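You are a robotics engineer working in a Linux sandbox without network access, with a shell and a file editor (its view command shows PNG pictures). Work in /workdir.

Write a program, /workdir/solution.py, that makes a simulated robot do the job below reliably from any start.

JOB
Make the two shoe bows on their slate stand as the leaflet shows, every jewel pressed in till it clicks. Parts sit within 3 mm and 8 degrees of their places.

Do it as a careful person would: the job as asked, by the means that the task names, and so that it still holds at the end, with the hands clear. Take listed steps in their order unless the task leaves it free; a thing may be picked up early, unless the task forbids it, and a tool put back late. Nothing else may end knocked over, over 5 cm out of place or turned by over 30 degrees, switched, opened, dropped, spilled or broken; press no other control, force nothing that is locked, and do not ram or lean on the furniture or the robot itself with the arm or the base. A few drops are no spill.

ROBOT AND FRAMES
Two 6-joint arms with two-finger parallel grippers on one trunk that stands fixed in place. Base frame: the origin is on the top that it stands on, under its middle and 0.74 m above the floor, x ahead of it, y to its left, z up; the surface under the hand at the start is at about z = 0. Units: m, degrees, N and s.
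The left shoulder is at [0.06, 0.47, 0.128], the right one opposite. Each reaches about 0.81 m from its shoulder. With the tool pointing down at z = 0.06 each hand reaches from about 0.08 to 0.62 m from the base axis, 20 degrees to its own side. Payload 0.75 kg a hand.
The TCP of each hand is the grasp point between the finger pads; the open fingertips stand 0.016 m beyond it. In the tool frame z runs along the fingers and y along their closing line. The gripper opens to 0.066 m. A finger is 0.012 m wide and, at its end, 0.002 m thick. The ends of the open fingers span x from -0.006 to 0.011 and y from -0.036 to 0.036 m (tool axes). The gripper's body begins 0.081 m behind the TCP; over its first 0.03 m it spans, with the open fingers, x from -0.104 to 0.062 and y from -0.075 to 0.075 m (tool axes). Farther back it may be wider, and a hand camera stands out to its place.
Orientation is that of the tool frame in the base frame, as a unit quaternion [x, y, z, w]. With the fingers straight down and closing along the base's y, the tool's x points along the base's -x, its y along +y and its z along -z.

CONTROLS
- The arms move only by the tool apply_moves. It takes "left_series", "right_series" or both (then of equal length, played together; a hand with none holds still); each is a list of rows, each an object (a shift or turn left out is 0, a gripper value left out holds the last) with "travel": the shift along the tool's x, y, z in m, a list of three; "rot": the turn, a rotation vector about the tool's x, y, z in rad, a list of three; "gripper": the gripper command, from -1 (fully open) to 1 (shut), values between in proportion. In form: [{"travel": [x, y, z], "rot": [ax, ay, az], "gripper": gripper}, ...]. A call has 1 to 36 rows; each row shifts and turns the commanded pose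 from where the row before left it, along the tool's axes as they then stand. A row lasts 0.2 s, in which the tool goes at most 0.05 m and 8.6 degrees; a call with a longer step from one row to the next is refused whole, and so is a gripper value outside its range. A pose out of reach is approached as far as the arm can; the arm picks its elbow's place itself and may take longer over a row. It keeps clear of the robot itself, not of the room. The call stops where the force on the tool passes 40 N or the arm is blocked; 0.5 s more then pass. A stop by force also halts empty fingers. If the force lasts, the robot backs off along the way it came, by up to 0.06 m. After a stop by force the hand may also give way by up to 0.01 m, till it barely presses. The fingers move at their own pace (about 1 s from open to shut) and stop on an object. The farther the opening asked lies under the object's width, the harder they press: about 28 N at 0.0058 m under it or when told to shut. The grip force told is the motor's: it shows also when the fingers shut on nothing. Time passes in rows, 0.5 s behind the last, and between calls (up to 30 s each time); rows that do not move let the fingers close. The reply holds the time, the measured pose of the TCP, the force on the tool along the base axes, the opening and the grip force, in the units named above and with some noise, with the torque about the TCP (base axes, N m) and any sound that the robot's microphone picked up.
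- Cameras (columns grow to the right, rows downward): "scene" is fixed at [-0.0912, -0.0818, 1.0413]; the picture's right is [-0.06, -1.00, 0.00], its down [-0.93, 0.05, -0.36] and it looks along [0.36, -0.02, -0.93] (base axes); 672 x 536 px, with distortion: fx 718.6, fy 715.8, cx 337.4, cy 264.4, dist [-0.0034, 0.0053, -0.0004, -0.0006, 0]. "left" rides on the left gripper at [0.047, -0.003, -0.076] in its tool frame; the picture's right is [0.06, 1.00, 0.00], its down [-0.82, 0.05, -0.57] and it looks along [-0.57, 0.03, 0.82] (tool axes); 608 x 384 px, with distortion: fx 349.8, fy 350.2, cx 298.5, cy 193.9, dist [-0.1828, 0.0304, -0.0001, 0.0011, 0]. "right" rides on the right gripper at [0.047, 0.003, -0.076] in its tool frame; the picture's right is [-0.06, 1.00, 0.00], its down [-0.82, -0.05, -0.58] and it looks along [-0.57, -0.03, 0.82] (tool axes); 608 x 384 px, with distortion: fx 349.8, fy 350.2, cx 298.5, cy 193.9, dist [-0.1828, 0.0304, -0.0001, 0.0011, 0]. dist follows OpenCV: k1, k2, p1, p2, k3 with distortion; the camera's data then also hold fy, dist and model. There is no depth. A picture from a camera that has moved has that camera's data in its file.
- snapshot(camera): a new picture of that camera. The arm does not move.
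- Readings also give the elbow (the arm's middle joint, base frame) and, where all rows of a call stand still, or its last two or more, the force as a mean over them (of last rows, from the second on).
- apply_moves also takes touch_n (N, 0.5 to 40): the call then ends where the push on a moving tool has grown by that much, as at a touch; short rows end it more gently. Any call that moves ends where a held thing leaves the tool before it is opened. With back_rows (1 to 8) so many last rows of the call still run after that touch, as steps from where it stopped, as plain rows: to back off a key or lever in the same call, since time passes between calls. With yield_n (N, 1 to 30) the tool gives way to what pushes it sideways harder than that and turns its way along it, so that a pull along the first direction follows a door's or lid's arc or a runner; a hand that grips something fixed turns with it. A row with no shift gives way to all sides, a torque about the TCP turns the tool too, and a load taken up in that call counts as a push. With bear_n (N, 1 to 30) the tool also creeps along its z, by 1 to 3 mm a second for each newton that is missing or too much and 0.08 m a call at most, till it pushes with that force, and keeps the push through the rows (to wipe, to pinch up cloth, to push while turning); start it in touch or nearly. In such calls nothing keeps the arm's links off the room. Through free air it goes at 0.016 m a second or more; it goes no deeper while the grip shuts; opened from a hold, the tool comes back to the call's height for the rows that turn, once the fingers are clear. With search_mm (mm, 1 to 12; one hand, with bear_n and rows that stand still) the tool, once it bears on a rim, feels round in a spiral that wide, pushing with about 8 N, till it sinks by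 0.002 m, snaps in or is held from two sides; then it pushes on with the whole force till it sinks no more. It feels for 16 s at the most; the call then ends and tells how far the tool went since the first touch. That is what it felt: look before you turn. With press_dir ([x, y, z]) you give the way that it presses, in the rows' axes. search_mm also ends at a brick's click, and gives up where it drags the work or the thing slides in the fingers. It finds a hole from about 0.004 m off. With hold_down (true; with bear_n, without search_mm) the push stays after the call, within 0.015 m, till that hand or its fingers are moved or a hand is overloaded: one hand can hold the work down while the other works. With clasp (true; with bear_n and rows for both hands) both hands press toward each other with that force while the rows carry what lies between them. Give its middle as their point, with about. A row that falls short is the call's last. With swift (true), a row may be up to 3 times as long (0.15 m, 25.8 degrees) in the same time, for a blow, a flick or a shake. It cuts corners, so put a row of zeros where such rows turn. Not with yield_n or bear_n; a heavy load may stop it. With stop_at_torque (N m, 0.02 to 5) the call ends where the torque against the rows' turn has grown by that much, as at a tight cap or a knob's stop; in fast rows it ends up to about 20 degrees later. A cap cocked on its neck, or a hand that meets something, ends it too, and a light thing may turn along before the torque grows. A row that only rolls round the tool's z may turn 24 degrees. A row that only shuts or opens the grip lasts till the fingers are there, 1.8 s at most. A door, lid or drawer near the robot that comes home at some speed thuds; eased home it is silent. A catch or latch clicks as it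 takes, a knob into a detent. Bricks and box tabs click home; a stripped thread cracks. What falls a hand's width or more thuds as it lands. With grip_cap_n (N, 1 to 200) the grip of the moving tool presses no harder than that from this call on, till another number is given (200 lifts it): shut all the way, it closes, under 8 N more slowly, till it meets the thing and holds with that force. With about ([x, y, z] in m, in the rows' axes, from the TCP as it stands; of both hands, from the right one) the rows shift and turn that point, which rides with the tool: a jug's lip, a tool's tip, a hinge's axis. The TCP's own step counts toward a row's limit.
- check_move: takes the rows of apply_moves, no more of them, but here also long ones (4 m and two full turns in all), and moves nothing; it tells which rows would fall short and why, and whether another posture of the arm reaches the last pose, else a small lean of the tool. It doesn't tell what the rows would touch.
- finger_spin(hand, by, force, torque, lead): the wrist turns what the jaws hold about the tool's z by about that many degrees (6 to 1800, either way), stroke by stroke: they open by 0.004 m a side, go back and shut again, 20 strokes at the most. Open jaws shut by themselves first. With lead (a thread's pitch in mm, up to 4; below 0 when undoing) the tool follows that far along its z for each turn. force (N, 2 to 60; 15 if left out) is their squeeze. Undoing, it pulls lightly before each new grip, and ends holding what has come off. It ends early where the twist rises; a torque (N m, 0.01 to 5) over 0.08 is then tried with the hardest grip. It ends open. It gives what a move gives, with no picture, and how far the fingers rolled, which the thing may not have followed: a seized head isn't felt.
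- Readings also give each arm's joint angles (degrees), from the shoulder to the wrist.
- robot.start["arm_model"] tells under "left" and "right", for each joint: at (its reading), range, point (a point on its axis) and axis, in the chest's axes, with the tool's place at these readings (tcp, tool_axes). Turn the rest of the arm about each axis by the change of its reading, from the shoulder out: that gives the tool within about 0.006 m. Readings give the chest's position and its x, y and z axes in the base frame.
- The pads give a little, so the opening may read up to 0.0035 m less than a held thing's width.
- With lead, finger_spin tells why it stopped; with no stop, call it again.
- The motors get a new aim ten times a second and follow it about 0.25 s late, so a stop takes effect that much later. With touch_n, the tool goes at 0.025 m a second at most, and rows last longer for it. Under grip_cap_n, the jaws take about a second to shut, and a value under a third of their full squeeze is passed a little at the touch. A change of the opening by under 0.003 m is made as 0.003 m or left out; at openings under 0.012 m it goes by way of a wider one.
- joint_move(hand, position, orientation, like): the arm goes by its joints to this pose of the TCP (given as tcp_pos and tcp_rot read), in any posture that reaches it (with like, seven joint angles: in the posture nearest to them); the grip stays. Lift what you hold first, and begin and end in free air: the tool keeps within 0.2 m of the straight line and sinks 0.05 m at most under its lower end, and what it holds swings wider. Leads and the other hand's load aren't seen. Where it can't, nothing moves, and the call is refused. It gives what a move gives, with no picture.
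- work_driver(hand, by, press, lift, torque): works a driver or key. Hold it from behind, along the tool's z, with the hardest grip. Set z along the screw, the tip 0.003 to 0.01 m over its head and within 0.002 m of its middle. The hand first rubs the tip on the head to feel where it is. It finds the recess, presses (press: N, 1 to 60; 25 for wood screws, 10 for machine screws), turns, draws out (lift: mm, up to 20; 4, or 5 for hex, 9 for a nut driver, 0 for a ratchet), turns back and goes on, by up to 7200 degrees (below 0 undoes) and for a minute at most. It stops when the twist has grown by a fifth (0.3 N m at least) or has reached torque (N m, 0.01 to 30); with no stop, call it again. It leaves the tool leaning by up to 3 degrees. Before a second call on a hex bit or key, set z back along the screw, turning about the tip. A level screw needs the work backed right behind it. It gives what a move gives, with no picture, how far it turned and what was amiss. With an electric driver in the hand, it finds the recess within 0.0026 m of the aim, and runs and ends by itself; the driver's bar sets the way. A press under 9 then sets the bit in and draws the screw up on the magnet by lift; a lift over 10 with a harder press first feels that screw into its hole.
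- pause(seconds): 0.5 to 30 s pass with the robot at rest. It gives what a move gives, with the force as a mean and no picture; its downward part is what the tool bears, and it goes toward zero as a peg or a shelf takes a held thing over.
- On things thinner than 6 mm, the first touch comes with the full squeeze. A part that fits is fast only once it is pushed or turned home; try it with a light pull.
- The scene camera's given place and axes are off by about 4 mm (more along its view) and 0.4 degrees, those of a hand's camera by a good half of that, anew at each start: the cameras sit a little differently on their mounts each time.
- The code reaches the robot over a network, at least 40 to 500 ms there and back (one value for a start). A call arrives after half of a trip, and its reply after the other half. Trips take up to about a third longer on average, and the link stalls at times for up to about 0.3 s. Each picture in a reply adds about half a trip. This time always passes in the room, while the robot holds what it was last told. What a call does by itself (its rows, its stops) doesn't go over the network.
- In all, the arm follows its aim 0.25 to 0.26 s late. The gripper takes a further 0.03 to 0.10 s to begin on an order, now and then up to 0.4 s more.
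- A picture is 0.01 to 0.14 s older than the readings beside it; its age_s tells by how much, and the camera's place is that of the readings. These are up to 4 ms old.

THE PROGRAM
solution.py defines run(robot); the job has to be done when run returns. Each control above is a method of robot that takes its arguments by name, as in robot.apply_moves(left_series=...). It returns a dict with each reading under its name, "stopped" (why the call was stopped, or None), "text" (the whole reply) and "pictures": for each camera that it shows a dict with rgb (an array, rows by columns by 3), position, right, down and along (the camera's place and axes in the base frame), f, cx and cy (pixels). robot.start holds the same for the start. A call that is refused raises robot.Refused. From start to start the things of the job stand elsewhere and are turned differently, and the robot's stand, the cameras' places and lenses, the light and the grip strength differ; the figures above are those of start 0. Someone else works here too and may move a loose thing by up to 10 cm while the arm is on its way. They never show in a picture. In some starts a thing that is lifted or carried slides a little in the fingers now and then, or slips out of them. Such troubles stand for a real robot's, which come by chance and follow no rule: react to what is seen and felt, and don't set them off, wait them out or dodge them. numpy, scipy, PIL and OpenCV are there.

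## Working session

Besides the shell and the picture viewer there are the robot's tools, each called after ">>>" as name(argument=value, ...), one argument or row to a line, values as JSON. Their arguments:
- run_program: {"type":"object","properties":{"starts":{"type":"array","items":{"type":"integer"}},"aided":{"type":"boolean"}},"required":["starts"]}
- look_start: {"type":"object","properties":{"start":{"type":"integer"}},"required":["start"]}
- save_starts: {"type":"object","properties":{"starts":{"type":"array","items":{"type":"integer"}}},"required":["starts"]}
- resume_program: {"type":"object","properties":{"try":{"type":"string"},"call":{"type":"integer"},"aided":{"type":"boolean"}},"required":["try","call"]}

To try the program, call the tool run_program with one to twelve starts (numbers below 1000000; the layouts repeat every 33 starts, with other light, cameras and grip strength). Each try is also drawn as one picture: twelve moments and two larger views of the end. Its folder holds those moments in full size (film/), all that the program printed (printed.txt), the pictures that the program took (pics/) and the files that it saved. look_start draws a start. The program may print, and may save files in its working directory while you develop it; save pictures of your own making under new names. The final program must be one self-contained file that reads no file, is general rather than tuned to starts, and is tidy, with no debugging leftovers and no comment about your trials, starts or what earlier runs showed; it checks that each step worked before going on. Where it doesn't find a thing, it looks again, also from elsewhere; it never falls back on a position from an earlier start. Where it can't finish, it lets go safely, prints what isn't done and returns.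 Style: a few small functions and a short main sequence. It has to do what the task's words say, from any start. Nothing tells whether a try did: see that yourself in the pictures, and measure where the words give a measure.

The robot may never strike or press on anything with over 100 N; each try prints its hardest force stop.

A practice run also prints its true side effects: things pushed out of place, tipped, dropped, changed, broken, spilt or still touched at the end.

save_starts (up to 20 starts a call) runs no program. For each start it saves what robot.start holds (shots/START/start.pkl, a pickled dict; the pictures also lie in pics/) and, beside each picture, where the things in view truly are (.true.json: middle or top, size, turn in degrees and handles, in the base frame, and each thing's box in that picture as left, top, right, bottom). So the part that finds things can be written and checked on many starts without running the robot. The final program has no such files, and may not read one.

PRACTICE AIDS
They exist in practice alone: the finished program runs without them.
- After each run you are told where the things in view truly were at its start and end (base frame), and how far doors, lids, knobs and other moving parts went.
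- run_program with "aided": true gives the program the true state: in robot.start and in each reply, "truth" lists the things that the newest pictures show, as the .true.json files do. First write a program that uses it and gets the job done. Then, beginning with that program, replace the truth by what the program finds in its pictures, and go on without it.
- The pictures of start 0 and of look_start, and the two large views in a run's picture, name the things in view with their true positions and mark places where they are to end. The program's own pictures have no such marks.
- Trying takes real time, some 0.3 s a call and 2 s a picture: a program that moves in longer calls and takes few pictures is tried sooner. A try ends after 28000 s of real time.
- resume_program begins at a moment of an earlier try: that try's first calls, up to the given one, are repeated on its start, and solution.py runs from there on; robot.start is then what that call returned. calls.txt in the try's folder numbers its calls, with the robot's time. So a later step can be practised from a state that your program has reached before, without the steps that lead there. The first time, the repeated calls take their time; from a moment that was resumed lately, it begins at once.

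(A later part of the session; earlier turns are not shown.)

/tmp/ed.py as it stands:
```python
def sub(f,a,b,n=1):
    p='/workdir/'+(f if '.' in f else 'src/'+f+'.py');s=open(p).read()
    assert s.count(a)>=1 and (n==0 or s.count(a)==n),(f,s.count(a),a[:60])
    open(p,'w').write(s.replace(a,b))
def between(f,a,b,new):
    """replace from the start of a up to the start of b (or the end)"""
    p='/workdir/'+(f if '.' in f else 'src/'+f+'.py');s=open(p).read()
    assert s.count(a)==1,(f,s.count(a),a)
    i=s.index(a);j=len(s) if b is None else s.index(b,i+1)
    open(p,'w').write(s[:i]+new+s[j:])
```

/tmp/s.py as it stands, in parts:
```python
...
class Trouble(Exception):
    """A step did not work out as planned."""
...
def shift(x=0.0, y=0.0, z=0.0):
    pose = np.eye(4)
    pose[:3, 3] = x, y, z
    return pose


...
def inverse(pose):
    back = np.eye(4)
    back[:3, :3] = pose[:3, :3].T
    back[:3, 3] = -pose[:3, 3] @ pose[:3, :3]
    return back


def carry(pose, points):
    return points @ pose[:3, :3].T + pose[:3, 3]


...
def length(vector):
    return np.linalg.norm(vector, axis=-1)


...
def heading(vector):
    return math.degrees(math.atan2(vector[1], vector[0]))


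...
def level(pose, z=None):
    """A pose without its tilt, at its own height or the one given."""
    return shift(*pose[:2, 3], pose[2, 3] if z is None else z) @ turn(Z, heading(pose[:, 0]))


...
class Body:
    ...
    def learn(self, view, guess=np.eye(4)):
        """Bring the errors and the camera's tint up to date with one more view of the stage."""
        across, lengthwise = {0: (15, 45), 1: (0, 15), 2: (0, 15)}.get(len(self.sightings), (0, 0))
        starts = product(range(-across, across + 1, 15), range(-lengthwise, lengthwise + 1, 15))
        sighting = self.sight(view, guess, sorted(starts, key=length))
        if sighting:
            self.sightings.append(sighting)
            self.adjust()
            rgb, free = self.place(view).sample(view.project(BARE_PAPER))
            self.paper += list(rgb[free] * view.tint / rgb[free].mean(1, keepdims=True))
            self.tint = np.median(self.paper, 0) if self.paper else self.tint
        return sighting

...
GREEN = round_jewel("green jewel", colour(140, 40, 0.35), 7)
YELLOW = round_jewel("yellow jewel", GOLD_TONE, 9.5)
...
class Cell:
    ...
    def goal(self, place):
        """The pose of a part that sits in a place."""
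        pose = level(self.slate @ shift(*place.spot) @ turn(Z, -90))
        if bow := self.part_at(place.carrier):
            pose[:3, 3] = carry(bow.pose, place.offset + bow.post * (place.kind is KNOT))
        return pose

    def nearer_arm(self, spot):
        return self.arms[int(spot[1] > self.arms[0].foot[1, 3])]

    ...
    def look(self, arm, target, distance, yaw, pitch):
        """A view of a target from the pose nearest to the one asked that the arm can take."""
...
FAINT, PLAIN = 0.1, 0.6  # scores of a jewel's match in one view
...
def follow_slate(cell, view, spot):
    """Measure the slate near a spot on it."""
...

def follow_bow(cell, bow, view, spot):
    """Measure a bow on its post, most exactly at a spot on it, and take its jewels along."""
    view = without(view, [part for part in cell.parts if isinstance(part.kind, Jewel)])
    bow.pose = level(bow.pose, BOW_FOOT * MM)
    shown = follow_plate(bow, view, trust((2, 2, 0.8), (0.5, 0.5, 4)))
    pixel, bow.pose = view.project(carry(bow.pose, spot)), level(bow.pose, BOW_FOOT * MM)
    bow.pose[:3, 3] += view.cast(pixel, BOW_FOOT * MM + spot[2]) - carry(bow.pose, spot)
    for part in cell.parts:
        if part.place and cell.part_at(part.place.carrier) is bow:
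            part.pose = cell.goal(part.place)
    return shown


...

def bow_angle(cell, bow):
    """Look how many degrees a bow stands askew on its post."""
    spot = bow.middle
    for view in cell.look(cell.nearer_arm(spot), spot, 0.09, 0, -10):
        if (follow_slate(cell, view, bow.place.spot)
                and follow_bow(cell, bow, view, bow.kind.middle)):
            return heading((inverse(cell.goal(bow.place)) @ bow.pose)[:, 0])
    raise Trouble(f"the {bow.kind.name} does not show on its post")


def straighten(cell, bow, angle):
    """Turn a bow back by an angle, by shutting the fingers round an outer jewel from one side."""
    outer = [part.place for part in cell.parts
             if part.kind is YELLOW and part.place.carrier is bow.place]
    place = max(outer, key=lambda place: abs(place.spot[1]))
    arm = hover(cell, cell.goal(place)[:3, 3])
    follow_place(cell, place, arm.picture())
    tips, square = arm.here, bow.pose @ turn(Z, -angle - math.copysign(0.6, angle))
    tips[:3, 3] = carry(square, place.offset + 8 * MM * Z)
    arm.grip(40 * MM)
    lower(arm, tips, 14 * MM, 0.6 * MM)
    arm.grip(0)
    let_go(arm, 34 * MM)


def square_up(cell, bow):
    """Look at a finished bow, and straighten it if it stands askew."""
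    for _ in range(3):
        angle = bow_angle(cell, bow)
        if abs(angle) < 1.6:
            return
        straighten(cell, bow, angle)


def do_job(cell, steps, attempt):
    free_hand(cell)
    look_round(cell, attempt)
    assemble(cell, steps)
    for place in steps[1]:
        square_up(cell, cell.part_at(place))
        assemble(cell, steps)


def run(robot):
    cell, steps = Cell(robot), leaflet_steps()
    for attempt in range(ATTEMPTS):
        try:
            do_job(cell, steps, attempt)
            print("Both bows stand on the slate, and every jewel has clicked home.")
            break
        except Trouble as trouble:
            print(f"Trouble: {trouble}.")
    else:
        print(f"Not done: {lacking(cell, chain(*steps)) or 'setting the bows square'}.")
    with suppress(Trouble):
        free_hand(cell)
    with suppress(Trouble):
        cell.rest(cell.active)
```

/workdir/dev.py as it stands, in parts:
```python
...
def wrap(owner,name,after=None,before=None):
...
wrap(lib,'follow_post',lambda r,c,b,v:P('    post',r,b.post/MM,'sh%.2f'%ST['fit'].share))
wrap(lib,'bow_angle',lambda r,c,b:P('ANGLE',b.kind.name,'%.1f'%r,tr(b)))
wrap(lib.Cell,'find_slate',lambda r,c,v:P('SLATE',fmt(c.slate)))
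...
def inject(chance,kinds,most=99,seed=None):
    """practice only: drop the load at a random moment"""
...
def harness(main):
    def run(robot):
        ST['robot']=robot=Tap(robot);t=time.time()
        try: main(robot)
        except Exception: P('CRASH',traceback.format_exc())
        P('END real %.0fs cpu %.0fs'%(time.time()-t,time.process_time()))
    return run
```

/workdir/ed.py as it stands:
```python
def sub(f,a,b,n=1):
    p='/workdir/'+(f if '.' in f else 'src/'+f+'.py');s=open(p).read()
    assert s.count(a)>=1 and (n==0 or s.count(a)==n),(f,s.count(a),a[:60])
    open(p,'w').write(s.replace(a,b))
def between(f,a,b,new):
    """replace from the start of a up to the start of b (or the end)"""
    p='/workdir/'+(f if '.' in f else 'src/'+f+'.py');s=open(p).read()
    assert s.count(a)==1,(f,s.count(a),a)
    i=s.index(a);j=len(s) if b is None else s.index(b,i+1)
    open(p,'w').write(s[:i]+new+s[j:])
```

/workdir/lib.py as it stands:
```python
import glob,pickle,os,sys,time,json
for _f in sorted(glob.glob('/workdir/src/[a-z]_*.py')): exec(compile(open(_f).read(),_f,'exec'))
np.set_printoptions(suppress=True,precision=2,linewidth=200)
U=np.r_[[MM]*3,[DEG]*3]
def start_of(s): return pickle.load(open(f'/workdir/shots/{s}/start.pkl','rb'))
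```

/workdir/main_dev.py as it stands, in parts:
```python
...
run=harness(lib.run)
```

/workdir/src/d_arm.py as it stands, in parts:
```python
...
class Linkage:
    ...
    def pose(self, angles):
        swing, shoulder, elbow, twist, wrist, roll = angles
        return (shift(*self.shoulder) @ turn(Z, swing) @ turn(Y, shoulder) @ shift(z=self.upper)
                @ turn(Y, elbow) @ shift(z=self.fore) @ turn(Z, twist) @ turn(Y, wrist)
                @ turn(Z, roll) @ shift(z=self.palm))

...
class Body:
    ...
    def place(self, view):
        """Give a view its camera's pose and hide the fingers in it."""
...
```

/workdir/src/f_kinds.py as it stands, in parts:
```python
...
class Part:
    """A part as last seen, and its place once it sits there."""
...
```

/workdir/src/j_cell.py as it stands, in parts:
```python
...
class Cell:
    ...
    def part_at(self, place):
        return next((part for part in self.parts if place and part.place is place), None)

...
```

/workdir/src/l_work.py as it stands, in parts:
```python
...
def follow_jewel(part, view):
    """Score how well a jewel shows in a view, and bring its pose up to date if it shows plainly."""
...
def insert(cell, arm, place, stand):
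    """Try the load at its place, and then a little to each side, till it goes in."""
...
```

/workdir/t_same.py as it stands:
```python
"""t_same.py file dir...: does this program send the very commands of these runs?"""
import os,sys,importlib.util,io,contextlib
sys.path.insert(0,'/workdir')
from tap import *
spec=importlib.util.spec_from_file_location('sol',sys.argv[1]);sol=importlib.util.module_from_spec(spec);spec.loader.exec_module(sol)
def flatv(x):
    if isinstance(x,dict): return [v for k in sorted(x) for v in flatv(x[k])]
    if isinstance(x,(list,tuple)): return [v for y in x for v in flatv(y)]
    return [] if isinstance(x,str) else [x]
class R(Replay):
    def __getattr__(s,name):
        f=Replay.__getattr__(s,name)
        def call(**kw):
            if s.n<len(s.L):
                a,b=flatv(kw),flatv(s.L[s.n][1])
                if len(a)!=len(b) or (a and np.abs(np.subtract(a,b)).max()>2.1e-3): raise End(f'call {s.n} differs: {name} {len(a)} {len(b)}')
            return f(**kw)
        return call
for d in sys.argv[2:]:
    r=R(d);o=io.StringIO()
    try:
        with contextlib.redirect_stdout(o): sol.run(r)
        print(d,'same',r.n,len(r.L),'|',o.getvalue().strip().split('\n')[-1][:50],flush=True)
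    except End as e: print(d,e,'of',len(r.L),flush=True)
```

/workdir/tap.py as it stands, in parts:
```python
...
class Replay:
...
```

```bash
cd /workdir; cat > t_fin.py <<'E'
import os,sys
D=[os.path.abspath(d) for d in sys.argv[1:]];os.chdir('/tmp/scratchc');sys.path.insert(0,'/workdir')
import lib
from lib import *
from tap import *
FB=lib.follow_bow
def fb(cell,bow,view,spot):
    r=FB(cell,bow,view,spot)
    if sys._getframe(1).f_code.co_name=='bow_angle':
        o=[]
        for p in cell.parts:
            if p.place and cell.part_at(p.place.carrier) is bow:
                q=lib.copy(p);s=follow_jewel(q,view);o.append('%s %.2f %.1f'%(p.kind.name[0],s,length(q.pose[:2,3]-p.pose[:2,3])/MM))
        # the same test on an empty spot of the bow
        e=[]
        for k in (KNOT,GREEN,YELLOW):
            q=Part(k,shift(*carry(bow.pose,np.array([0.04,0.02,0.009])))@level(bow.pose)@shift(*-level(bow.pose)[:3,3]*0));q.pose[:3,3]=carry(bow.pose,np.array([0.04,0.02,0.009]));e.append('%.2f'%follow_jewel(q,view))
        print(d[-7:],bow.kind.name[:3],' | '.join(o),' empty',*e,flush=True)
    return r
lib.follow_bow=fb
for d in D:
    try: lib.run(Replay(d))
    except End as e: print(e)
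E
python3 t_fin.py runs/024_start{27,33,34,42,45,54} | grep -v -E "Both|Trouble" & python3 t_fin.py runs/024_start{57,58,62,63,64,65} | grep -v -E "Both|Trouble"; wait
```

```text
start27 blu k 1.59 1.4 | g 1.52 1.7 | g 1.51 0.7 | y 1.43 0.7 | y 1.21 0.6  empty -0.33 -0.12 -0.16
start27 red k 1.26 1.7 | g 1.44 0.6 | g 1.78 0.7 | y 1.34 0.4 | y 0.97 0.2  empty -0.36 -0.29 -0.33
start33 blu k 1.75 3.4 | g 1.52 0.8 | g 1.48 1.2 | y 1.32 0.7 | y 1.13 0.5  empty -0.66 -0.55 -0.40
start33 red k 1.78 2.6 | g 1.55 1.9 | g 1.59 0.7 | y 1.25 1.2 | y 1.38 0.7  empty -0.73 -0.53 -0.37
start34 blu k 1.30 1.1 | g 1.58 0.7 | g 1.47 0.6 | y 1.45 0.2 | y 1.67 0.3  empty -0.49 -0.35 -0.34
start34 blu k 1.32 3.0 | g 1.48 1.3 | g 1.57 0.9 | y 1.14 1.6 | y 1.86 0.5  empty -0.49 -0.41 -0.32
start34 red k 1.24 2.3 | g 1.49 0.4 | g 1.59 0.7 | y 1.08 1.1 | y 1.50 0.7  empty -0.43 -0.26 -0.35
start42 blu k 1.76 0.7 | g 1.54 0.3 | g 1.57 0.7 | y 1.58 0.4 | y 1.40 0.0  empty -0.50 -0.48 -0.50
start42 red k 1.50 2.0 | g 1.58 0.4 | g 1.58 0.8 | y 0.61 0.5 | y 1.51 0.4  empty -0.40 -0.48 -0.42
start45 blu k 1.11 0.3 | g 1.42 0.5 | g 1.48 1.1 | y 1.04 1.1 | y 1.41 0.7  empty -0.37 -0.43 -0.37
start45 red k 1.25 0.9 | g 1.51 1.2 | g 1.41 0.5 | y 1.39 0.6 | y 1.29 0.5  empty -0.56 -0.43 -0.45
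start54 blu k 1.79 0.8 | g 1.49 0.7 | g 1.53 0.9 | y 1.28 0.4 | y 1.06 0.3  empty -0.77 -0.59 -0.48
start54 red k 1.62 0.5 | g 1.54 0.3 | g 1.46 1.2 | y 1.37 0.5 | y 1.19 0.4  empty -0.46 -0.29 -0.36
start57 blu k 1.70 1.6 | g 1.45 1.3 | g 1.67 0.4 | y 1.25 0.2 | y 1.07 1.4  empty -0.54 -0.56 -0.51
start57 blu k 1.76 1.6 | g 1.57 0.3 | g 1.51 1.3 | y 1.71 0.8 | y 0.91 0.5  empty -0.71 -0.58 -0.50
start57 blu k 1.73 1.8 | g 1.35 0.7 | g 1.41 1.8 | y 1.50 0.8 | y 1.11 0.6  empty -0.75 -0.58 -0.51
start57 red k 1.58 2.5 | g 1.52 1.6 | g 1.73 0.5 | y 1.36 0.6 | y 1.20 2.2  empty -0.60 -0.39 -0.35
start58 blu k 1.73 1.5 | g 1.64 0.7 | g 1.49 0.5 | y 1.49 0.4 | y 1.45 0.2  empty -0.71 -0.44 -0.42
start58 red k 1.64 1.3 | g 1.53 0.7 | g 1.49 1.3 | y 1.34 0.4 | y 1.62 0.0  empty -0.71 -0.48 -0.38
start58 red k 1.53 1.7 | g 1.54 0.2 | g 1.64 0.5 | y 1.42 0.2 | y 1.62 0.7  empty -0.48 -0.45 -0.34
start62 blu k 1.56 0.7 | g 1.56 1.0 | g 1.39 1.2 | y 1.16 0.2 | y 0.99 0.5  empty -0.58 -0.63 -0.51
start62 red k 1.55 2.3 | g 1.47 0.6 | g 1.50 0.6 | y 1.01 0.8 | y 1.45 0.2  empty -0.80 -0.70 -0.59
start63 blu k 1.69 0.6 | g 1.56 1.3 | g 1.50 0.5 | y 0.79 0.5 | y 1.72 0.2  empty -0.50 -0.45 -0.50
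start63 red k 1.51 0.5 | g 1.33 0.0 | g 1.51 0.6 | y 1.71 0.2 | y 1.16 0.2  empty -0.48 -0.57 -0.57
start64 blu k 1.46 1.0 | g 1.64 0.7 | g 1.50 0.5 | y 0.98 0.2 | y 1.56 0.4  empty -0.58 -0.50 -0.43
start64 red k 1.67 1.0 | g 1.56 1.4 | g 1.57 0.7 | y 1.33 0.8 | y 1.38 0.4  empty -0.64 -0.38 -0.48
start65 blu k 1.58 1.1 | g 1.65 1.1 | g 1.43 0.7 | y 1.71 0.6 | y 0.92 0.3  empty -0.51 -0.58 -0.50
start65 red k 1.52 1.9 | g 1.54 0.8 | g 1.53 0.6 | y 1.51 0.5 | y 1.09 0.2  empty -0.76 -0.38 -0.41
start65 red k 1.43 1.7 | g 1.51 0.7 | g 1.49 1.3 | y 1.43 0.5 | y 1.01 0.0  empty -0.68 -0.38 -0.38
```

```bash
cd /workdir; python3 - <<'E'
from ed import *
sub('d_arm','rgb[free] * view.tint / rgb[free].mean(1, keepdims=True))','rgb[free] * view.tint / (rgb[free].mean(1, keepdims=True) + 1e-6))')
between('m_job','def bow_angle(','def straighten','''def count_jewels(cell, bow, view):
    """Check that every jewel of a bow still shows in its place."""
    for part in jewels_on(cell, bow):
        if follow_jewel(copy(part), view) < FAINT:
            part.place = None
            raise Trouble(f"a {part.kind.name} has gone from the {bow.kind.name}")


def inspect(cell, bow):
    """Look a finished bow over, and give the degrees by which it stands askew on its post."""
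    for view in cell.look(cell.nearer_arm(bow.middle), bow.middle, 0.09, 0, -10):
        if (follow_slate(cell, view, bow.place.spot)
                and follow_bow(cell, bow, view, bow.kind.middle)):
            count_jewels(cell, bow, view)
            return heading((inverse(cell.goal(bow.place)) @ bow.pose)[:, 0])
    raise Trouble(f"the {bow.kind.name} does not show on its post")


''')
sub('m_job','angle = bow_angle(cell, bow)','angle = inspect(cell, bow)')
sub('m_job','''    outer = [part.place for part in cell.parts
             if part.kind is YELLOW and part.place.carrier is bow.place]
    place = max(outer, key=lambda place: abs(place.spot[1]))
''','''    place = max((part.place for part in jewels_on(cell, bow)), key=lambda place: abs(place.spot[1]))
''')
sub('l_work','''    for part in cell.parts:
        if part.place and cell.part_at(part.place.carrier) is bow:
            part.pose = cell.goal(part.place)
''','''    for part in jewels_on(cell, bow):
        part.pose = cell.goal(part.place)
''')
sub('l_work','''def follow_bow(''','''def jewels_on(cell, bow):
    return [part for part in cell.parts if part.place and cell.part_at(part.place.carrier) is bow]


def follow_bow(''')
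sub('z_main','''def do_job(cell, steps, attempt):
''','''def do_job(cell, steps, attempt):
    """Do all that is still to be done, beginning with a fresh look at the table."""
''')
sub('z_main','except Trouble as trouble:','except (Trouble, ValueError, cv2.error) as trouble:')
sub('dev.py',"wrap(lib,'bow_angle',","wrap(lib,'inspect',")
E
./build.sh /tmp/s.py; python3 lint.py /tmp/s.py 1; python3 t_same.py /tmp/s.py runs/024_start58 runs/024_start57  & python3 t_same.py /tmp/s.py runs/024_start34 runs/024_start42; wait
cat > solution.py <<'E'
import sys; sys.path.insert(0,'/workdir')
from dev import *
inject(0.3,(GREEN,YELLOW),2)
run=harness(lib.run)
E
```

```text
unused []
unused args slate_outline ['view']
unused args finger_outline ['eye']
unused args outline ['view']
unused args way ['self']
2029 lines; 0 over 100
runs/024_start34 call 51 differs: apply_moves 72 72 of 551
runs/024_start58 call 73 differs: apply_moves 144 144 of 518
runs/024_start42 call 67 differs: apply_moves 72 72 of 493
runs/024_start57 call 60 differs: apply_moves 6 7 of 585
```

>>> run_program(
  starts=[101,102,103,104,105,106,107,109,110,112,113,114],
  aided=true,
)

```text
start 101: the program ran to its end; ended at 975 s after 620 calls; force stops 0; side effects: none; picture: runs/025_start101/film.png
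truly, at the start (base frame, m): ribbon tail middle [0.175, 0.07, 0.009], turned 31.0 degrees; glitter bow middle [0.436, -0.54, 0.016], turned -151.0 degrees; ribbon tail middle [0.255, -0.457, 0.015], turned -18.0 degrees; glitter bow middle [0.48, 0.131, 0.016], turned 142.0 degrees; knot jewel middle [0.407, -0.169, 0.018], turned -164.0 degrees; knot jewel middle [0.452, -0.331, 0.018], turned 116.0 degrees; round jewel middle [0.393, -0.07, 0.018], turned 84.0 degrees; round jewel middle [0.458, -0.379, 0.018], turned -131.0 degrees; round jewel middle [0.394, -0.378, 0.018], turned 3.0 degrees; round jewel middle [0.442, -0.225, 0.018], turned 99.0 degrees; round jewel middle [0.404, -0.017, 0.018], turned 77.0 degrees; round jewel middle [0.365, -0.335, 0.018], turned -107.0 degrees; round jewel middle [0.478, -0.049, 0.018], turned 73.0 degrees; round jewel middle [0.366, -0.159, 0.018], turned 16.0 degrees; bow project board middle [0.345, -0.18, 0.005], turned -90.0 degrees; slate bow stand middle [0.283, -0.18, 0.028], turned -90.0 degrees
truly, at the end (base frame, m): ribbon tail middle [0.279, -0.097, 0.027], turned -90.0 degrees; glitter bow middle [0.301, -0.096, 0.037], turned -89.0 degrees; ribbon tail middle [0.279, -0.262, 0.027], turned -90.0 degrees; glitter bow middle [0.302, -0.262, 0.037], turned -89.0 degrees; knot jewel middle [0.302, -0.096, 0.048], turned -90.0 degrees; knot jewel middle [0.302, -0.262, 0.048], turned 90.0 degrees; round jewel middle [0.301, -0.07, 0.048], turned 38.0 degrees; round jewel middle [0.303, -0.288, 0.048], turned -151.0 degrees; round jewel middle [0.302, -0.236, 0.048], turned -11.0 degrees; round jewel middle [0.301, -0.122, 0.048], turned 70.0 degrees; round jewel middle [0.301, -0.046, 0.048], turned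 92.0 degrees; round jewel middle [0.303, -0.312, 0.048], turned -18.0 degrees; round jewel middle [0.302, -0.146, 0.048], turned 88.0 degrees; round jewel middle [0.302, -0.212, 0.048], turned 107.0 degrees; napkin middle [0.34, 0.411, 0.016], its own corners [[0.476, 0.409, 0.001], [0.377, 0.37, 0.002], [0.25, 0.472, 0.001], [0.356, 0.533, 0.001]], 31% lying open; slate bow stand middle [0.284, -0.179, 0.028], turned -90.0 degrees
Trouble: the fingers did not close squarely on the knot jewel.
Trouble: dropped on purpose.
Both bows stand on the slate, and every jewel has clicked home.

start 102: the program ran to its end; ended at 1741 s after 974 calls; force stops 0; side effects: none; picture: runs/025_start102/film.png
truly, at the start (base frame, m): ribbon tail middle [0.24, 0.265, 0.015], turned -171.0 degrees; glitter bow middle [0.473, -0.387, 0.016], turned -54.0 degrees; ribbon tail middle [0.21, -0.37, 0.015], turned 121.0 degrees; glitter bow middle [0.411, 0.281, 0.016], turned -23.0 degrees; knot jewel middle [0.412, 0.051, 0.018], turned -24.0 degrees; knot jewel middle [0.495, -0.191, 0.014], turned -87.0 degrees; round jewel middle [0.367, -0.232, 0.018], turned -13.0 degrees; round jewel middle [0.406, -0.22, 0.018], turned 24.0 degrees; round jewel middle [0.399, -0.162, 0.018], turned -29.0 degrees; round jewel middle [0.46, 0.008, 0.018], turned -108.0 degrees; round jewel middle [0.504, -0.078, 0.009], turned 40.0 degrees; round jewel middle [0.386, -0.024, 0.018], turned -109.0 degrees; round jewel middle [0.468, -0.131, 0.018], turned 44.0 degrees; round jewel middle [0.37, -0.294, 0.018], turned 19.0 degrees; slate bow stand middle [0.283, -0.08, 0.028], turned -90.0 degrees; bow project board middle [0.345, -0.08, 0.005], turned -90.0 degrees
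truly, at the end (base frame, m): ribbon tail middle [0.278, 0.002, 0.027], turned -90.0 degrees; glitter bow middle [0.301, 0.003, 0.037], turned 90.0 degrees; ribbon tail middle [0.277, -0.163, 0.027], turned -90.0 degrees; glitter bow middle [0.3, -0.163, 0.037], turned -89.0 degrees; knot jewel middle [0.301, 0.003, 0.048], turned -90.0 degrees; knot jewel middle [0.3, -0.163, 0.048], turned -90.0 degrees; round jewel middle [0.3, -0.137, 0.048], turned 134.0 degrees; round jewel middle [0.301, -0.189, 0.048], turned -20.0 degrees; round jewel middle [0.301, -0.023, 0.048], turned -75.0 degrees; round jewel middle [0.301, 0.029, 0.048], turned -153.0 degrees; round jewel middle [0.301, -0.047, 0.048], turned 38.0 degrees; round jewel middle [0.301, 0.053, 0.048], turned -109.0 degrees; round jewel middle [0.299, -0.113, 0.048], turned 32.0 degrees; round jewel middle [0.301, -0.213, 0.048], turned 22.0 degrees; napkin middle [0.34, 0.511, 0.016], its own corners [[0.476, 0.509, 0.001], [0.377, 0.47, 0.002], [0.25, 0.572, 0.001], [0.356, 0.633, 0.001]], 31% lying open; slate bow stand middle [0.283, -0.08, 0.028], turned -90.0 degrees
Trouble: the blue bow is no longer where it was seen.
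Trouble: the left arm stopped in row 8 (left hand): the held thing left the tool; the commanded pose is now the measured one.
Trouble: dropped on purpose.
Trouble: the fingers did not close squarely on the green jewel.
Trouble: dropped on purpose.
Both bows stand on the slate, and every jewel has clicked home.

start 103: the program ran to its end; ended at 1112 s after 645 calls; force stops 0; side effects: none; picture: runs/025_start103/film.png
truly, at the start (base frame, m): ribbon tail middle [0.2, 0.166, 0.014], turned -61.0 degrees; glitter bow middle [0.445, -0.366, 0.016], turned -114.0 degrees; ribbon tail middle [0.19, -0.319, 0.012], turned -157.0 degrees; glitter bow middle [0.354, 0.278, 0.016], turned -55.0 degrees; knot jewel middle [0.454, 0.009, 0.018], turned 12.0 degrees; knot jewel middle [0.467, -0.259, 0.018], turned 79.0 degrees; round jewel middle [0.376, 0.05, 0.018], turned 161.0 degrees; round jewel middle [0.505, -0.199, 0.007], turned -109.0 degrees; round jewel middle [0.358, -0.307, 0.018], turned -54.0 degrees; round jewel middle [0.481, -0.095, 0.018], turned -2.0 degrees; round jewel middle [0.483, -0.045, 0.018], turned 160.0 degrees; round jewel middle [0.39, -0.051, 0.018], turned 90.0 degrees; round jewel middle [0.449, -0.211, 0.018], turned 167.0 degrees; round jewel middle [0.365, -0.162, 0.018], turned -152.0 degrees; slate bow stand middle [0.283, -0.08, 0.028], turned -90.0 degrees; bow project board middle [0.345, -0.08, 0.005], turned -90.0 degrees
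truly, at the end (base frame, m): ribbon tail middle [0.277, 0.003, 0.027], turned -89.0 degrees; glitter bow middle [0.301, 0.003, 0.037], turned -89.0 degrees; ribbon tail middle [0.278, -0.163, 0.027], turned -90.0 degrees; glitter bow middle [0.302, -0.162, 0.037], turned 89.0 degrees; knot jewel middle [0.301, 0.003, 0.048], turned 90.0 degrees; knot jewel middle [0.301, -0.163, 0.048], turned 90.0 degrees; round jewel middle [0.301, 0.029, 0.048], turned 86.0 degrees; round jewel middle [0.302, -0.136, 0.048], turned 137.0 degrees; round jewel middle [0.302, -0.188, 0.048], turned -71.0 degrees; round jewel middle [0.302, -0.023, 0.048], turned 12.0 degrees; round jewel middle [0.302, -0.047, 0.048], turned 176.0 degrees; round jewel middle [0.301, 0.053, 0.048], turned 108.0 degrees; round jewel middle [0.301, -0.212, 0.048], turned 178.0 degrees; round jewel middle [0.303, -0.112, 0.048], turned -66.0 degrees; blue t-shirt middle [0.379, -0.695, 0.036], its own corners (two of the hem, then the upper outer ends) [[0.375, -0.616, 0.005], [0.383, -0.688, 0.005], [0.281, -0.744, 0.005], [0.456, -0.64, 0.005]], the middle of its top edge [0.356, -0.779, 0.009], 20% lying open; laundry tub middle [0.37, -0.692, 0.045], turned 0.0 degrees
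Trouble: dropped on purpose.
Trouble: dropped on purpose.
Both bows stand on the slate, and every jewel has clicked home.

start 104: the program ran to its end; ended at 1232 s after 669 calls; force stops 0; side effects: none; picture: runs/025_start104/film.png
truly, at the start (base frame, m): ribbon tail middle [0.197, 0.139, 0.013], turned -28.0 degrees; glitter bow middle [0.434, -0.463, 0.016], turned -123.0 degrees; ribbon tail middle [0.233, -0.473, 0.015], turned 23.0 degrees; glitter bow middle [0.457, 0.146, 0.016], turned -128.0 degrees; knot jewel middle [0.438, -0.21, 0.018], turned 155.0 degrees; knot jewel middle [0.443, -0.277, 0.018], turned 54.0 degrees; round jewel middle [0.364, -0.059, 0.018], turned -40.0 degrees; round jewel middle [0.48, -0.047, 0.018], turned -148.0 degrees; round jewel middle [0.352, -0.382, 0.018], turned 64.0 degrees; round jewel middle [0.42, -0.037, 0.018], turned -105.0 degrees; round jewel middle [0.461, -0.325, 0.018], turned 66.0 degrees; round jewel middle [0.395, -0.226, 0.018], turned -117.0 degrees; round jewel middle [0.401, 0.02, 0.018], turned -142.0 degrees; round jewel middle [0.39, -0.267, 0.018], turned 90.0 degrees; slate bow stand middle [0.283, -0.18, 0.028], turned -90.0 degrees; bow project board middle [0.345, -0.18, 0.005], turned -90.0 degrees
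truly, at the end (base frame, m): ribbon tail middle [0.278, -0.096, 0.027], turned -90.0 degrees; glitter bow middle [0.302, -0.096, 0.037], turned -89.0 degrees; ribbon tail middle [0.279, -0.263, 0.027], turned -90.0 degrees; glitter bow middle [0.302, -0.262, 0.037], turned 91.0 degrees; knot jewel middle [0.302, -0.097, 0.048], turned -90.0 degrees; knot jewel middle [0.302, -0.263, 0.048], turned 90.0 degrees; round jewel middle [0.302, -0.236, 0.048], turned -97.0 degrees; round jewel middle [0.302, -0.122, 0.048], turned -118.0 degrees; round jewel middle [0.303, -0.288, 0.048], turned 52.0 degrees; round jewel middle [0.302, -0.07, 0.048], turned -82.0 degrees; round jewel middle [0.303, -0.312, 0.048], turned 69.0 degrees; round jewel middle [0.302, -0.146, 0.048], turned -134.0 degrees; round jewel middle [0.301, -0.046, 0.048], turned 173.0 degrees; round jewel middle [0.301, -0.212, 0.048], turned 78.0 degrees; napkin middle [0.341, 0.411, 0.016], its own corners [[0.477, 0.409, 0.001], [0.377, 0.369, 0.002], [0.251, 0.472, 0.001], [0.357, 0.533, 0.001]], 31% lying open; slate bow stand middle [0.284, -0.18, 0.028], turned -90.0 degrees
Trouble: the right arm stopped in row 6 (right hand): the held thing left the tool; the commanded pose is now the measured one.
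Trouble: dropped on purpose.
Trouble: dropped on purpose.
Both bows stand on the slate, and every jewel has clicked home.

start 105: the program ran to its end; ended at 1459 s after 823 calls; force stops 0; side effects: none; picture: runs/025_start105/film.png
truly, at the start (base frame, m): ribbon tail middle [0.197, 0.321, 0.013], turned -128.0 degrees; glitter bow middle [0.444, -0.331, 0.016], turned -169.0 degrees; ribbon tail middle [0.291, -0.335, 0.015], turned -85.0 degrees; glitter bow middle [0.43, 0.315, 0.016], turned -178.0 degrees; knot jewel middle [0.466, 0.172, 0.018], turned 119.0 degrees; knot jewel middle [0.432, 0.01, 0.018], turned -168.0 degrees; round jewel middle [0.39, 0.107, 0.018], turned 90.0 degrees; round jewel middle [0.451, 0.221, 0.018], turned -101.0 degrees; round jewel middle [0.384, 0.067, 0.018], turned 46.0 degrees; round jewel middle [0.421, -0.05, 0.018], turned -78.0 degrees; round jewel middle [0.504, 0.006, 0.009], turned -42.0 degrees; round jewel middle [0.401, -0.201, 0.018], turned 60.0 degrees; round jewel middle [0.483, -0.082, 0.018], turned 73.0 degrees; round jewel middle [0.373, -0.072, 0.018], turned -73.0 degrees; slate bow stand middle [0.283, 0.02, 0.028], turned -90.0 degrees; bow project board middle [0.345, 0.02, 0.005], turned -90.0 degrees
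truly, at the end (base frame, m): ribbon tail middle [0.277, 0.102, 0.027], turned -90.0 degrees; glitter bow middle [0.301, 0.102, 0.037], turned -89.0 degrees; ribbon tail middle [0.278, -0.063, 0.027], turned -90.0 degrees; glitter bow middle [0.301, -0.063, 0.037], turned 91.0 degrees; knot jewel middle [0.301, 0.103, 0.048], turned 91.0 degrees; knot jewel middle [0.301, -0.063, 0.048], turned 91.0 degrees; round jewel middle [0.302, 0.076, 0.048], turned 136.0 degrees; round jewel middle [0.301, 0.128, 0.048], turned -72.0 degrees; round jewel middle [0.301, -0.089, 0.048], turned 40.0 degrees; round jewel middle [0.301, -0.037, 0.048], turned -139.0 degrees; round jewel middle [0.3, 0.152, 0.048], turned -133.0 degrees; round jewel middle [0.301, -0.113, 0.048], turned 63.0 degrees; round jewel middle [0.3, -0.013, 0.048], turned 70.0 degrees; round jewel middle [0.303, 0.052, 0.048], turned -57.0 degrees; napkin middle [0.34, 0.611, 0.016], its own corners [[0.476, 0.609, 0.001], [0.377, 0.57, 0.002], [0.25, 0.672, 0.001], [0.356, 0.733, 0.001]], 31% lying open; blue t-shirt middle [0.38, -0.595, 0.036], its own corners (two of the hem, then the upper outer ends) [[0.375, -0.516, 0.005], [0.383, -0.588, 0.005], [0.281, -0.644, 0.005], [0.456, -0.54, 0.005]], the middle of its top edge [0.357, -0.679, 0.009], 20% lying open
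Trouble: dropped on purpose.
Trouble: the right arm stopped in row 11 (right hand): the held thing left the tool; the commanded pose is now the measured one.
Trouble: the green jewel does not show in the fingers.
Trouble: dropped on purpose.
Both bows stand on the slate, and every jewel has clicked home.

start 106: the program ran to its end; ended at 1460 s after 839 calls; force stops 0; side effects: none; picture: runs/025_start106/film.png
truly, at the start (base frame, m): ribbon tail middle [0.24, 0.232, 0.015], turned -95.0 degrees; glitter bow middle [0.48, -0.363, 0.016], turned 146.0 degrees; ribbon tail middle [0.305, -0.327, 0.015], turned 76.0 degrees; glitter bow middle [0.365, 0.204, 0.016], turned -29.0 degrees; knot jewel middle [0.47, -0.075, 0.018], turned -90.0 degrees; knot jewel middle [0.506, -0.171, 0.011], turned 1.0 degrees; round jewel middle [0.366, 0.037, 0.018], turned -44.0 degrees; round jewel middle [0.474, -0.217, 0.018], turned -50.0 degrees; round jewel middle [0.365, -0.239, 0.018], turned -133.0 degrees; round jewel middle [0.47, 0.066, 0.018], turned -25.0 degrees; round jewel middle [0.401, -0.165, 0.018], turned 123.0 degrees; round jewel middle [0.39, -0.051, 0.018], turned 90.0 degrees; round jewel middle [0.421, -0.218, 0.018], turned 31.0 degrees; round jewel middle [0.378, -0.013, 0.018], turned -101.0 degrees; slate bow stand middle [0.283, -0.08, 0.028], turned -90.0 degrees; bow project board middle [0.345, -0.08, 0.005], turned -90.0 degrees
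truly, at the end (base frame, m): ribbon tail middle [0.278, -0.163, 0.027], turned -90.0 degrees; glitter bow middle [0.302, -0.163, 0.037], turned -91.0 degrees; knot jewel middle [0.301, -0.163, 0.048], turned 90.0 degrees; round jewel middle [0.302, -0.137, 0.048], turned -80.0 degrees; round jewel middle [0.302, -0.189, 0.048], turned -175.0 degrees; round jewel middle [0.303, -0.113, 0.048], turned 125.0 degrees; round jewel middle [0.301, -0.213, 0.048], turned 29.0 degrees; slate bow stand middle [0.283, -0.08, 0.028], turned -90.0 degrees; blue t-shirt middle [0.38, -0.695, 0.036], its own corners (two of the hem, then the upper outer ends) [[0.375, -0.616, 0.005], [0.383, -0.688, 0.005], [0.281, -0.744, 0.005], [0.456, -0.64, 0.005]], the middle of its top edge [0.357, -0.779, 0.009], 20% lying open; laundry tub middle [0.37, -0.692, 0.045], turned 0.0 degrees; bow project board middle [0.345, -0.08, 0.005], turned -90.0 degrees
Trouble: the right arm fell short.
Trouble: the right arm stopped in row 9 (right hand): the held thing left the tool; the commanded pose is now the measured one.
Trouble: dropped on purpose.
Trouble: dropped on purpose.
Both bows stand on the slate, and every jewel has clicked home.

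start 107: the program ran to its end; ended at 1855 s after 1031 calls; force stops 0; side effects: none; picture: runs/025_start107/film.png
truly, at the start (base frame, m): ribbon tail middle [0.241, 0.201, 0.015], turned -158.0 degrees; glitter bow middle [0.468, -0.334, 0.016], turned 120.0 degrees; ribbon tail middle [0.208, -0.249, 0.015], turned 2.0 degrees; glitter bow middle [0.394, 0.277, 0.016], turned 12.0 degrees; knot jewel middle [0.415, -0.062, 0.018], turned 89.0 degrees; knot jewel middle [0.459, -0.193, 0.018], turned 159.0 degrees; round jewel middle [0.365, 0.159, 0.018], turned 140.0 degrees; round jewel middle [0.454, -0.083, 0.018], turned -25.0 degrees; round jewel middle [0.389, -0.215, 0.018], turned 89.0 degrees; round jewel middle [0.504, 0.076, 0.008], turned -146.0 degrees; round jewel middle [0.465, -0.013, 0.018], turned -61.0 degrees; round jewel middle [0.371, -0.168, 0.018], turned -71.0 degrees; round jewel middle [0.462, -0.152, 0.018], turned -5.0 degrees; round jewel middle [0.396, -0.019, 0.018], turned -167.0 degrees; slate bow stand middle [0.283, -0.03, 0.028], turned -90.0 degrees; bow project board middle [0.345, -0.03, 0.005], turned -90.0 degrees
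truly, at the end (base frame, m): ribbon tail middle [0.279, 0.053, 0.027], turned -90.0 degrees; glitter bow middle [0.302, 0.054, 0.037], turned -90.0 degrees; ribbon tail middle [0.279, -0.111, 0.027], turned -92.0 degrees; glitter bow middle [0.302, -0.112, 0.037], turned -89.0 degrees; knot jewel middle [0.302, 0.054, 0.048], turned 90.0 degrees; knot jewel middle [0.302, -0.112, 0.048], turned 90.0 degrees; round jewel middle [0.303, 0.08, 0.048], turned -173.0 degrees; round jewel middle [0.301, -0.086, 0.048], turned -121.0 degrees; round jewel middle [0.302, -0.138, 0.048], turned 44.0 degrees; round jewel middle [0.302, 0.028, 0.048], turned -96.0 degrees; round jewel middle [0.303, 0.104, 0.048], turned -74.0 degrees; round jewel middle [0.302, -0.162, 0.048], turned -84.0 degrees; round jewel middle [0.301, -0.062, 0.048], turned -18.0 degrees; round jewel middle [0.302, 0.004, 0.048], turned -165.0 degrees; blue t-shirt middle [0.379, -0.645, 0.036], its own corners (two of the hem, then the upper outer ends) [[0.375, -0.566, 0.005], [0.383, -0.638, 0.005], [0.281, -0.694, 0.005], [0.456, -0.59, 0.005]], the middle of its top edge [0.356, -0.729, 0.009], 20% lying open; laundry tub middle [0.37, -0.642, 0.045], turned 0.0 degrees
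Trouble: the right arm stopped in row 18 (right hand): the held thing left the tool; the commanded pose is now the measured one.
Trouble: the left arm stopped in row 10 (left hand): the held thing left the tool; the commanded pose is now the measured one.
Trouble: dropped on purpose.
Trouble: dropped on purpose.
Trouble: the green jewel does not go in.
Both bows stand on the slate, and every jewel has clicked home.

start 109: the program ran to its end; ended at 1555 s after 882 calls; force stops 0; side effects: none; picture: runs/025_start109/film.png
truly, at the start (base frame, m): ribbon tail middle [0.088, 0.121, 0.005], turned -154.0 degrees; glitter bow middle [0.473, -0.428, 0.016], turned 149.0 degrees; ribbon tail middle [0.273, -0.299, 0.015], turned -179.0 degrees; glitter bow middle [0.371, 0.29, 0.016], turned 101.0 degrees; knot jewel middle [0.509, -0.066, 0.014], turned -90.0 degrees; knot jewel middle [0.419, -0.264, 0.018], turned -179.0 degrees; round jewel middle [0.363, -0.07, 0.018], turned -46.0 degrees; round jewel middle [0.467, 0.139, 0.018], turned 170.0 degrees; round jewel middle [0.39, -0.213, 0.018], turned -14.0 degrees; round jewel middle [0.45, -0.061, 0.018], turned -89.0 degrees; round jewel middle [0.423, -0.008, 0.018], turned 18.0 degrees; round jewel middle [0.37, -0.171, 0.018], turned -104.0 degrees; round jewel middle [0.452, 0.08, 0.018], turned 151.0 degrees; round jewel middle [0.37, 0.082, 0.018], turned -46.0 degrees; slate bow stand middle [0.283, -0.08, 0.028], turned -90.0 degrees; bow project board middle [0.345, -0.08, 0.005], turned -90.0 degrees
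truly, at the end (base frame, m): ribbon tail middle [0.278, 0.002, 0.027], turned -89.0 degrees; glitter bow middle [0.302, 0.002, 0.037], turned 91.0 degrees; ribbon tail middle [0.279, -0.163, 0.027], turned -90.0 degrees; glitter bow middle [0.302, -0.163, 0.037], turned 91.0 degrees; knot jewel middle [0.301, 0.003, 0.048], turned 90.0 degrees; knot jewel middle [0.302, -0.163, 0.048], turned -90.0 degrees; round jewel middle [0.302, -0.137, 0.048], turned 76.0 degrees; round jewel middle [0.302, 0.028, 0.048], turned -160.0 degrees; round jewel middle [0.302, -0.189, 0.048], turned -60.0 degrees; round jewel middle [0.302, -0.024, 0.048], turned -59.0 degrees; round jewel middle [0.301, -0.113, 0.048], turned 19.0 degrees; round jewel middle [0.303, -0.213, 0.048], turned -119.0 degrees; round jewel middle [0.302, -0.048, 0.048], turned -179.0 degrees; round jewel middle [0.301, 0.052, 0.048], turned -16.0 degrees; napkin middle [0.341, 0.511, 0.016], its own corners [[0.477, 0.509, 0.001], [0.377, 0.469, 0.002], [0.251, 0.572, 0.001], [0.357, 0.633, 0.001]], 31% lying open; slate bow stand middle [0.283, -0.08, 0.028], turned -90.0 degrees
Trouble: no way is seen to bring the tail to its place.
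Trouble: no way is seen to bring the tail to its place.
Trouble: no way is seen to bring the tail to its place.
Trouble: dropped on purpose.
Trouble: dropped on purpose.
Both bows stand on the slate, and every jewel has clicked home.

start 110: the program ran to its end; ended at 1312 s after 831 calls; force stops 0; side effects: none; picture: runs/025_start110/film.png
truly, at the start (base frame, m): ribbon tail middle [0.22, 0.213, 0.015], turned 168.0 degrees; glitter bow middle [0.441, -0.39, 0.016], turned -180.0 degrees; ribbon tail middle [0.294, -0.438, 0.015], turned -69.0 degrees; glitter bow middle [0.449, 0.235, 0.016], turned 103.0 degrees; knot jewel middle [0.419, 0.11, 0.018], turned 109.0 degrees; knot jewel middle [0.407, -0.071, 0.018], turned -70.0 degrees; round jewel middle [0.393, -0.029, 0.018], turned 135.0 degrees; round jewel middle [0.462, -0.162, 0.018], turned 118.0 degrees; round jewel middle [0.39, -0.109, 0.018], turned 90.0 degrees; round jewel middle [0.46, -0.281, 0.018], turned 164.0 degrees; round jewel middle [0.442, -0.009, 0.018], turned 20.0 degrees; round jewel middle [0.371, 0.085, 0.018], turned 163.0 degrees; round jewel middle [0.474, -0.211, 0.018], turned 144.0 degrees; round jewel middle [0.384, -0.311, 0.018], turned -150.0 degrees; slate bow stand middle [0.283, -0.08, 0.028], turned -90.0 degrees; bow project board middle [0.345, -0.08, 0.005], turned -90.0 degrees
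truly, at the end (base frame, m): ribbon tail middle [0.278, 0.004, 0.027], turned -90.0 degrees; glitter bow middle [0.301, 0.003, 0.037], turned -90.0 degrees; ribbon tail middle [0.278, -0.162, 0.027], turned -90.0 degrees; glitter bow middle [0.302, -0.162, 0.037], turned 92.0 degrees; knot jewel middle [0.301, 0.004, 0.048], turned 89.0 degrees; knot jewel middle [0.302, -0.162, 0.048], turned -89.0 degrees; round jewel middle [0.301, 0.029, 0.048], turned 150.0 degrees; round jewel middle [0.301, -0.023, 0.048], turned 84.0 degrees; round jewel middle [0.301, -0.136, 0.048], turned 61.0 degrees; round jewel middle [0.303, -0.188, 0.048], turned 148.0 degrees; round jewel middle [0.301, -0.047, 0.048], turned 46.0 degrees; round jewel middle [0.301, 0.053, 0.048], turned 77.0 degrees; round jewel middle [0.3, -0.112, 0.048], turned -135.0 degrees; round jewel middle [0.304, -0.212, 0.048], turned -134.0 degrees; napkin middle [0.34, 0.511, 0.016], its own corners [[0.476, 0.509, 0.001], [0.377, 0.47, 0.002], [0.25, 0.572, 0.001], [0.356, 0.633, 0.001]], 31% lying open; blue t-shirt middle [0.38, -0.695, 0.036], its own corners (two of the hem, then the upper outer ends) [[0.375, -0.616, 0.005], [0.383, -0.688, 0.005], [0.281, -0.744, 0.005], [0.456, -0.64, 0.005]], the middle of its top edge [0.357, -0.779, 0.009], 20% lying open
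Trouble: the right arm stopped in row 12 (right hand): the held thing left the tool; the commanded pose is now the measured one.
Trouble: dropped on purpose.
Trouble: the green jewel is no longer where it was seen.
Trouble: dropped on purpose.
Both bows stand on the slate, and every jewel has clicked home.

start 112: the program ran to its end; ended at 1447 s after 767 calls; force stops 0; side effects: none; picture: runs/025_start112/film.png
truly, at the start (base frame, m): ribbon tail middle [0.233, 0.147, 0.015], turned 58.0 degrees; glitter bow middle [0.413, -0.508, 0.016], turned 71.0 degrees; ribbon tail middle [0.275, -0.443, 0.015], turned 176.0 degrees; glitter bow middle [0.441, 0.15, 0.016], turned 44.0 degrees; knot jewel middle [0.471, 0.018, 0.018], turned -117.0 degrees; knot jewel middle [0.434, -0.381, 0.018], turned 16.0 degrees; round jewel middle [0.37, -0.085, 0.018], turned -128.0 degrees; round jewel middle [0.473, -0.364, 0.018], turned -133.0 degrees; round jewel middle [0.395, -0.189, 0.018], turned 26.0 degrees; round jewel middle [0.493, -0.252, 0.008], turned 82.0 degrees; round jewel middle [0.418, -0.103, 0.018], turned 173.0 degrees; round jewel middle [0.366, -0.135, 0.018], turned -41.0 degrees; round jewel middle [0.418, -0.255, 0.018], turned 144.0 degrees; round jewel middle [0.363, -0.185, 0.018], turned -88.0 degrees; bow project board middle [0.345, -0.18, 0.005], turned -90.0 degrees; slate bow stand middle [0.283, -0.18, 0.028], turned -90.0 degrees
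truly, at the end (base frame, m): ribbon tail middle [0.279, -0.097, 0.027], turned -89.0 degrees; glitter bow middle [0.304, -0.096, 0.037], turned 90.0 degrees; ribbon tail middle [0.281, -0.263, 0.027], turned -88.0 degrees; glitter bow middle [0.306, -0.263, 0.037], turned -90.0 degrees; knot jewel middle [0.303, -0.096, 0.048], turned -89.0 degrees; knot jewel middle [0.305, -0.262, 0.048], turned 91.0 degrees; round jewel middle [0.304, -0.07, 0.048], turned 172.0 degrees; round jewel middle [0.305, -0.289, 0.048], turned -151.0 degrees; round jewel middle [0.304, -0.122, 0.048], turned -18.0 degrees; round jewel middle [0.306, -0.237, 0.048], turned 171.0 degrees; round jewel middle [0.304, -0.046, 0.048], turned 157.0 degrees; round jewel middle [0.304, -0.146, 0.048], turned -71.0 degrees; round jewel middle [0.305, -0.313, 0.048], turned 149.0 degrees; round jewel middle [0.306, -0.213, 0.048], turned 18.0 degrees; slate bow stand middle [0.286, -0.18, 0.028], turned -89.0 degrees; bow project board middle [0.345, -0.18, 0.005], turned -90.0 degrees
Trouble: the right arm stopped in row 7 (right hand): the held thing left the tool; the commanded pose is now the measured one.
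Trouble: the fingers did not close squarely on the blue bow.
Trouble: the knot jewel is no longer where it was seen.
Trouble: dropped on purpose.
Both bows stand on the slate, and every jewel has clicked home.

start 113: the program ran to its end; ended at 1710 s after 817 calls; force stops 0; side effects: none; picture: runs/025_start113/film.png
truly, at the start (base frame, m): ribbon tail middle [0.279, 0.242, 0.015], turned -136.0 degrees; glitter bow middle [0.324, -0.451, 0.016], turned -178.0 degrees; ribbon tail middle [0.211, -0.328, 0.015], turned 163.0 degrees; glitter bow middle [0.441, 0.191, 0.016], turned 0.0 degrees; knot jewel middle [0.466, -0.14, 0.018], turned -94.0 degrees; knot jewel middle [0.435, -0.199, 0.018], turned 99.0 degrees; round jewel middle [0.373, -0.028, 0.018], turned 7.0 degrees; round jewel middle [0.506, 0.053, 0.008], turned -101.0 degrees; round jewel middle [0.369, -0.136, 0.018], turned 114.0 degrees; round jewel middle [0.452, -0.277, 0.018], turned -114.0 degrees; round jewel middle [0.503, 0.111, 0.009], turned 91.0 degrees; round jewel middle [0.375, -0.068, 0.018], turned -179.0 degrees; round jewel middle [0.415, -0.279, 0.018], turned 32.0 degrees; round jewel middle [0.391, -0.192, 0.018], turned -105.0 degrees; slate bow stand middle [0.283, -0.08, 0.028], turned -90.0 degrees; bow project board middle [0.345, -0.08, 0.005], turned -90.0 degrees
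truly, at the end (base frame, m): ribbon tail middle [0.278, 0.003, 0.027], turned -89.0 degrees; glitter bow middle [0.302, 0.003, 0.037], turned -89.0 degrees; ribbon tail middle [0.279, -0.162, 0.027], turned -90.0 degrees; glitter bow middle [0.302, -0.162, 0.037], turned -90.0 degrees; knot jewel middle [0.302, 0.004, 0.048], turned -90.0 degrees; knot jewel middle [0.302, -0.162, 0.048], turned 90.0 degrees; round jewel middle [0.303, -0.023, 0.048], turned -61.0 degrees; round jewel middle [0.302, 0.029, 0.048], turned 90.0 degrees; round jewel middle [0.302, -0.136, 0.048], turned 69.0 degrees; round jewel middle [0.302, -0.188, 0.048], turned -152.0 degrees; round jewel middle [0.301, 0.053, 0.048], turned 91.0 degrees; round jewel middle [0.303, -0.047, 0.048], turned 150.0 degrees; round jewel middle [0.302, -0.212, 0.048], turned 32.0 degrees; round jewel middle [0.302, -0.112, 0.048], turned -120.0 degrees; napkin middle [0.34, 0.511, 0.016], its own corners [[0.476, 0.509, 0.001], [0.377, 0.47, 0.002], [0.25, 0.572, 0.001], [0.356, 0.633, 0.001]], 31% lying open; blue t-shirt middle [0.38, -0.695, 0.036], its own corners (two of the hem, then the upper outer ends) [[0.375, -0.616, 0.005], [0.383, -0.688, 0.005], [0.281, -0.744, 0.005], [0.456, -0.64, 0.005]], the middle of its top edge [0.357, -0.779, 0.009], 20% lying open
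Trouble: the right arm stopped in row 5 (right hand): the held thing left the tool; the commanded pose is now the measured one.
Trouble: dropped on purpose.
Trouble: dropped on purpose.
Both bows stand on the slate, and every jewel has clicked home.

start 114: the program ran to its end; ended at 1329 s after 717 calls; force stops 0; side effects: none; picture: runs/025_start114/film.png
truly, at the start (base frame, m): ribbon tail middle [0.233, 0.221, 0.015], turned 30.0 degrees; glitter bow middle [0.343, -0.337, 0.016], turned -122.0 degrees; ribbon tail middle [0.208, -0.397, 0.015], turned -66.0 degrees; glitter bow middle [0.462, 0.229, 0.016], turned 7.0 degrees; knot jewel middle [0.407, 0.085, 0.018], turned -107.0 degrees; knot jewel middle [0.471, -0.211, 0.018], turned 13.0 degrees; round jewel middle [0.399, -0.136, 0.018], turned -179.0 degrees; round jewel middle [0.465, -0.044, 0.018], turned 62.0 degrees; round jewel middle [0.384, -0.23, 0.018], turned 22.0 degrees; round jewel middle [0.418, -0.206, 0.018], turned 71.0 degrees; round jewel middle [0.463, 0.052, 0.018], turned -139.0 degrees; round jewel middle [0.382, 0.012, 0.018], turned -161.0 degrees; round jewel middle [0.471, -0.095, 0.018], turned 125.0 degrees; round jewel middle [0.51, -0.304, 0.008], turned 60.0 degrees; slate bow stand middle [0.283, -0.08, 0.028], turned -90.0 degrees; bow project board middle [0.345, -0.08, 0.005], turned -90.0 degrees
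truly, at the end (base frame, m): ribbon tail middle [0.278, 0.003, 0.027], turned -89.0 degrees; glitter bow middle [0.302, 0.003, 0.037], turned -90.0 degrees; ribbon tail middle [0.278, -0.163, 0.027], turned -89.0 degrees; glitter bow middle [0.302, -0.162, 0.037], turned -91.0 degrees; knot jewel middle [0.302, 0.003, 0.048], turned -90.0 degrees; knot jewel middle [0.302, -0.163, 0.048], turned 90.0 degrees; round jewel middle [0.302, -0.023, 0.048], turned 137.0 degrees; round jewel middle [0.302, 0.029, 0.048], turned 107.0 degrees; round jewel middle [0.302, -0.136, 0.048], turned 125.0 degrees; round jewel middle [0.301, -0.188, 0.048], turned 27.0 degrees; round jewel middle [0.302, 0.053, 0.048], turned -155.0 degrees; round jewel middle [0.302, -0.047, 0.048], turned -161.0 degrees; round jewel middle [0.303, -0.112, 0.048], turned 110.0 degrees; round jewel middle [0.301, -0.212, 0.048], turned -162.0 degrees; napkin middle [0.341, 0.511, 0.016], its own corners [[0.477, 0.509, 0.001], [0.377, 0.469, 0.002], [0.251, 0.572, 0.001], [0.357, 0.633, 0.001]], 31% lying open; slate bow stand middle [0.284, -0.08, 0.028], turned -90.0 degrees
Trouble: dropped on purpose.
Trouble: dropped on purpose.
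Both bows stand on the slate, and every jewel has clicked home.
```

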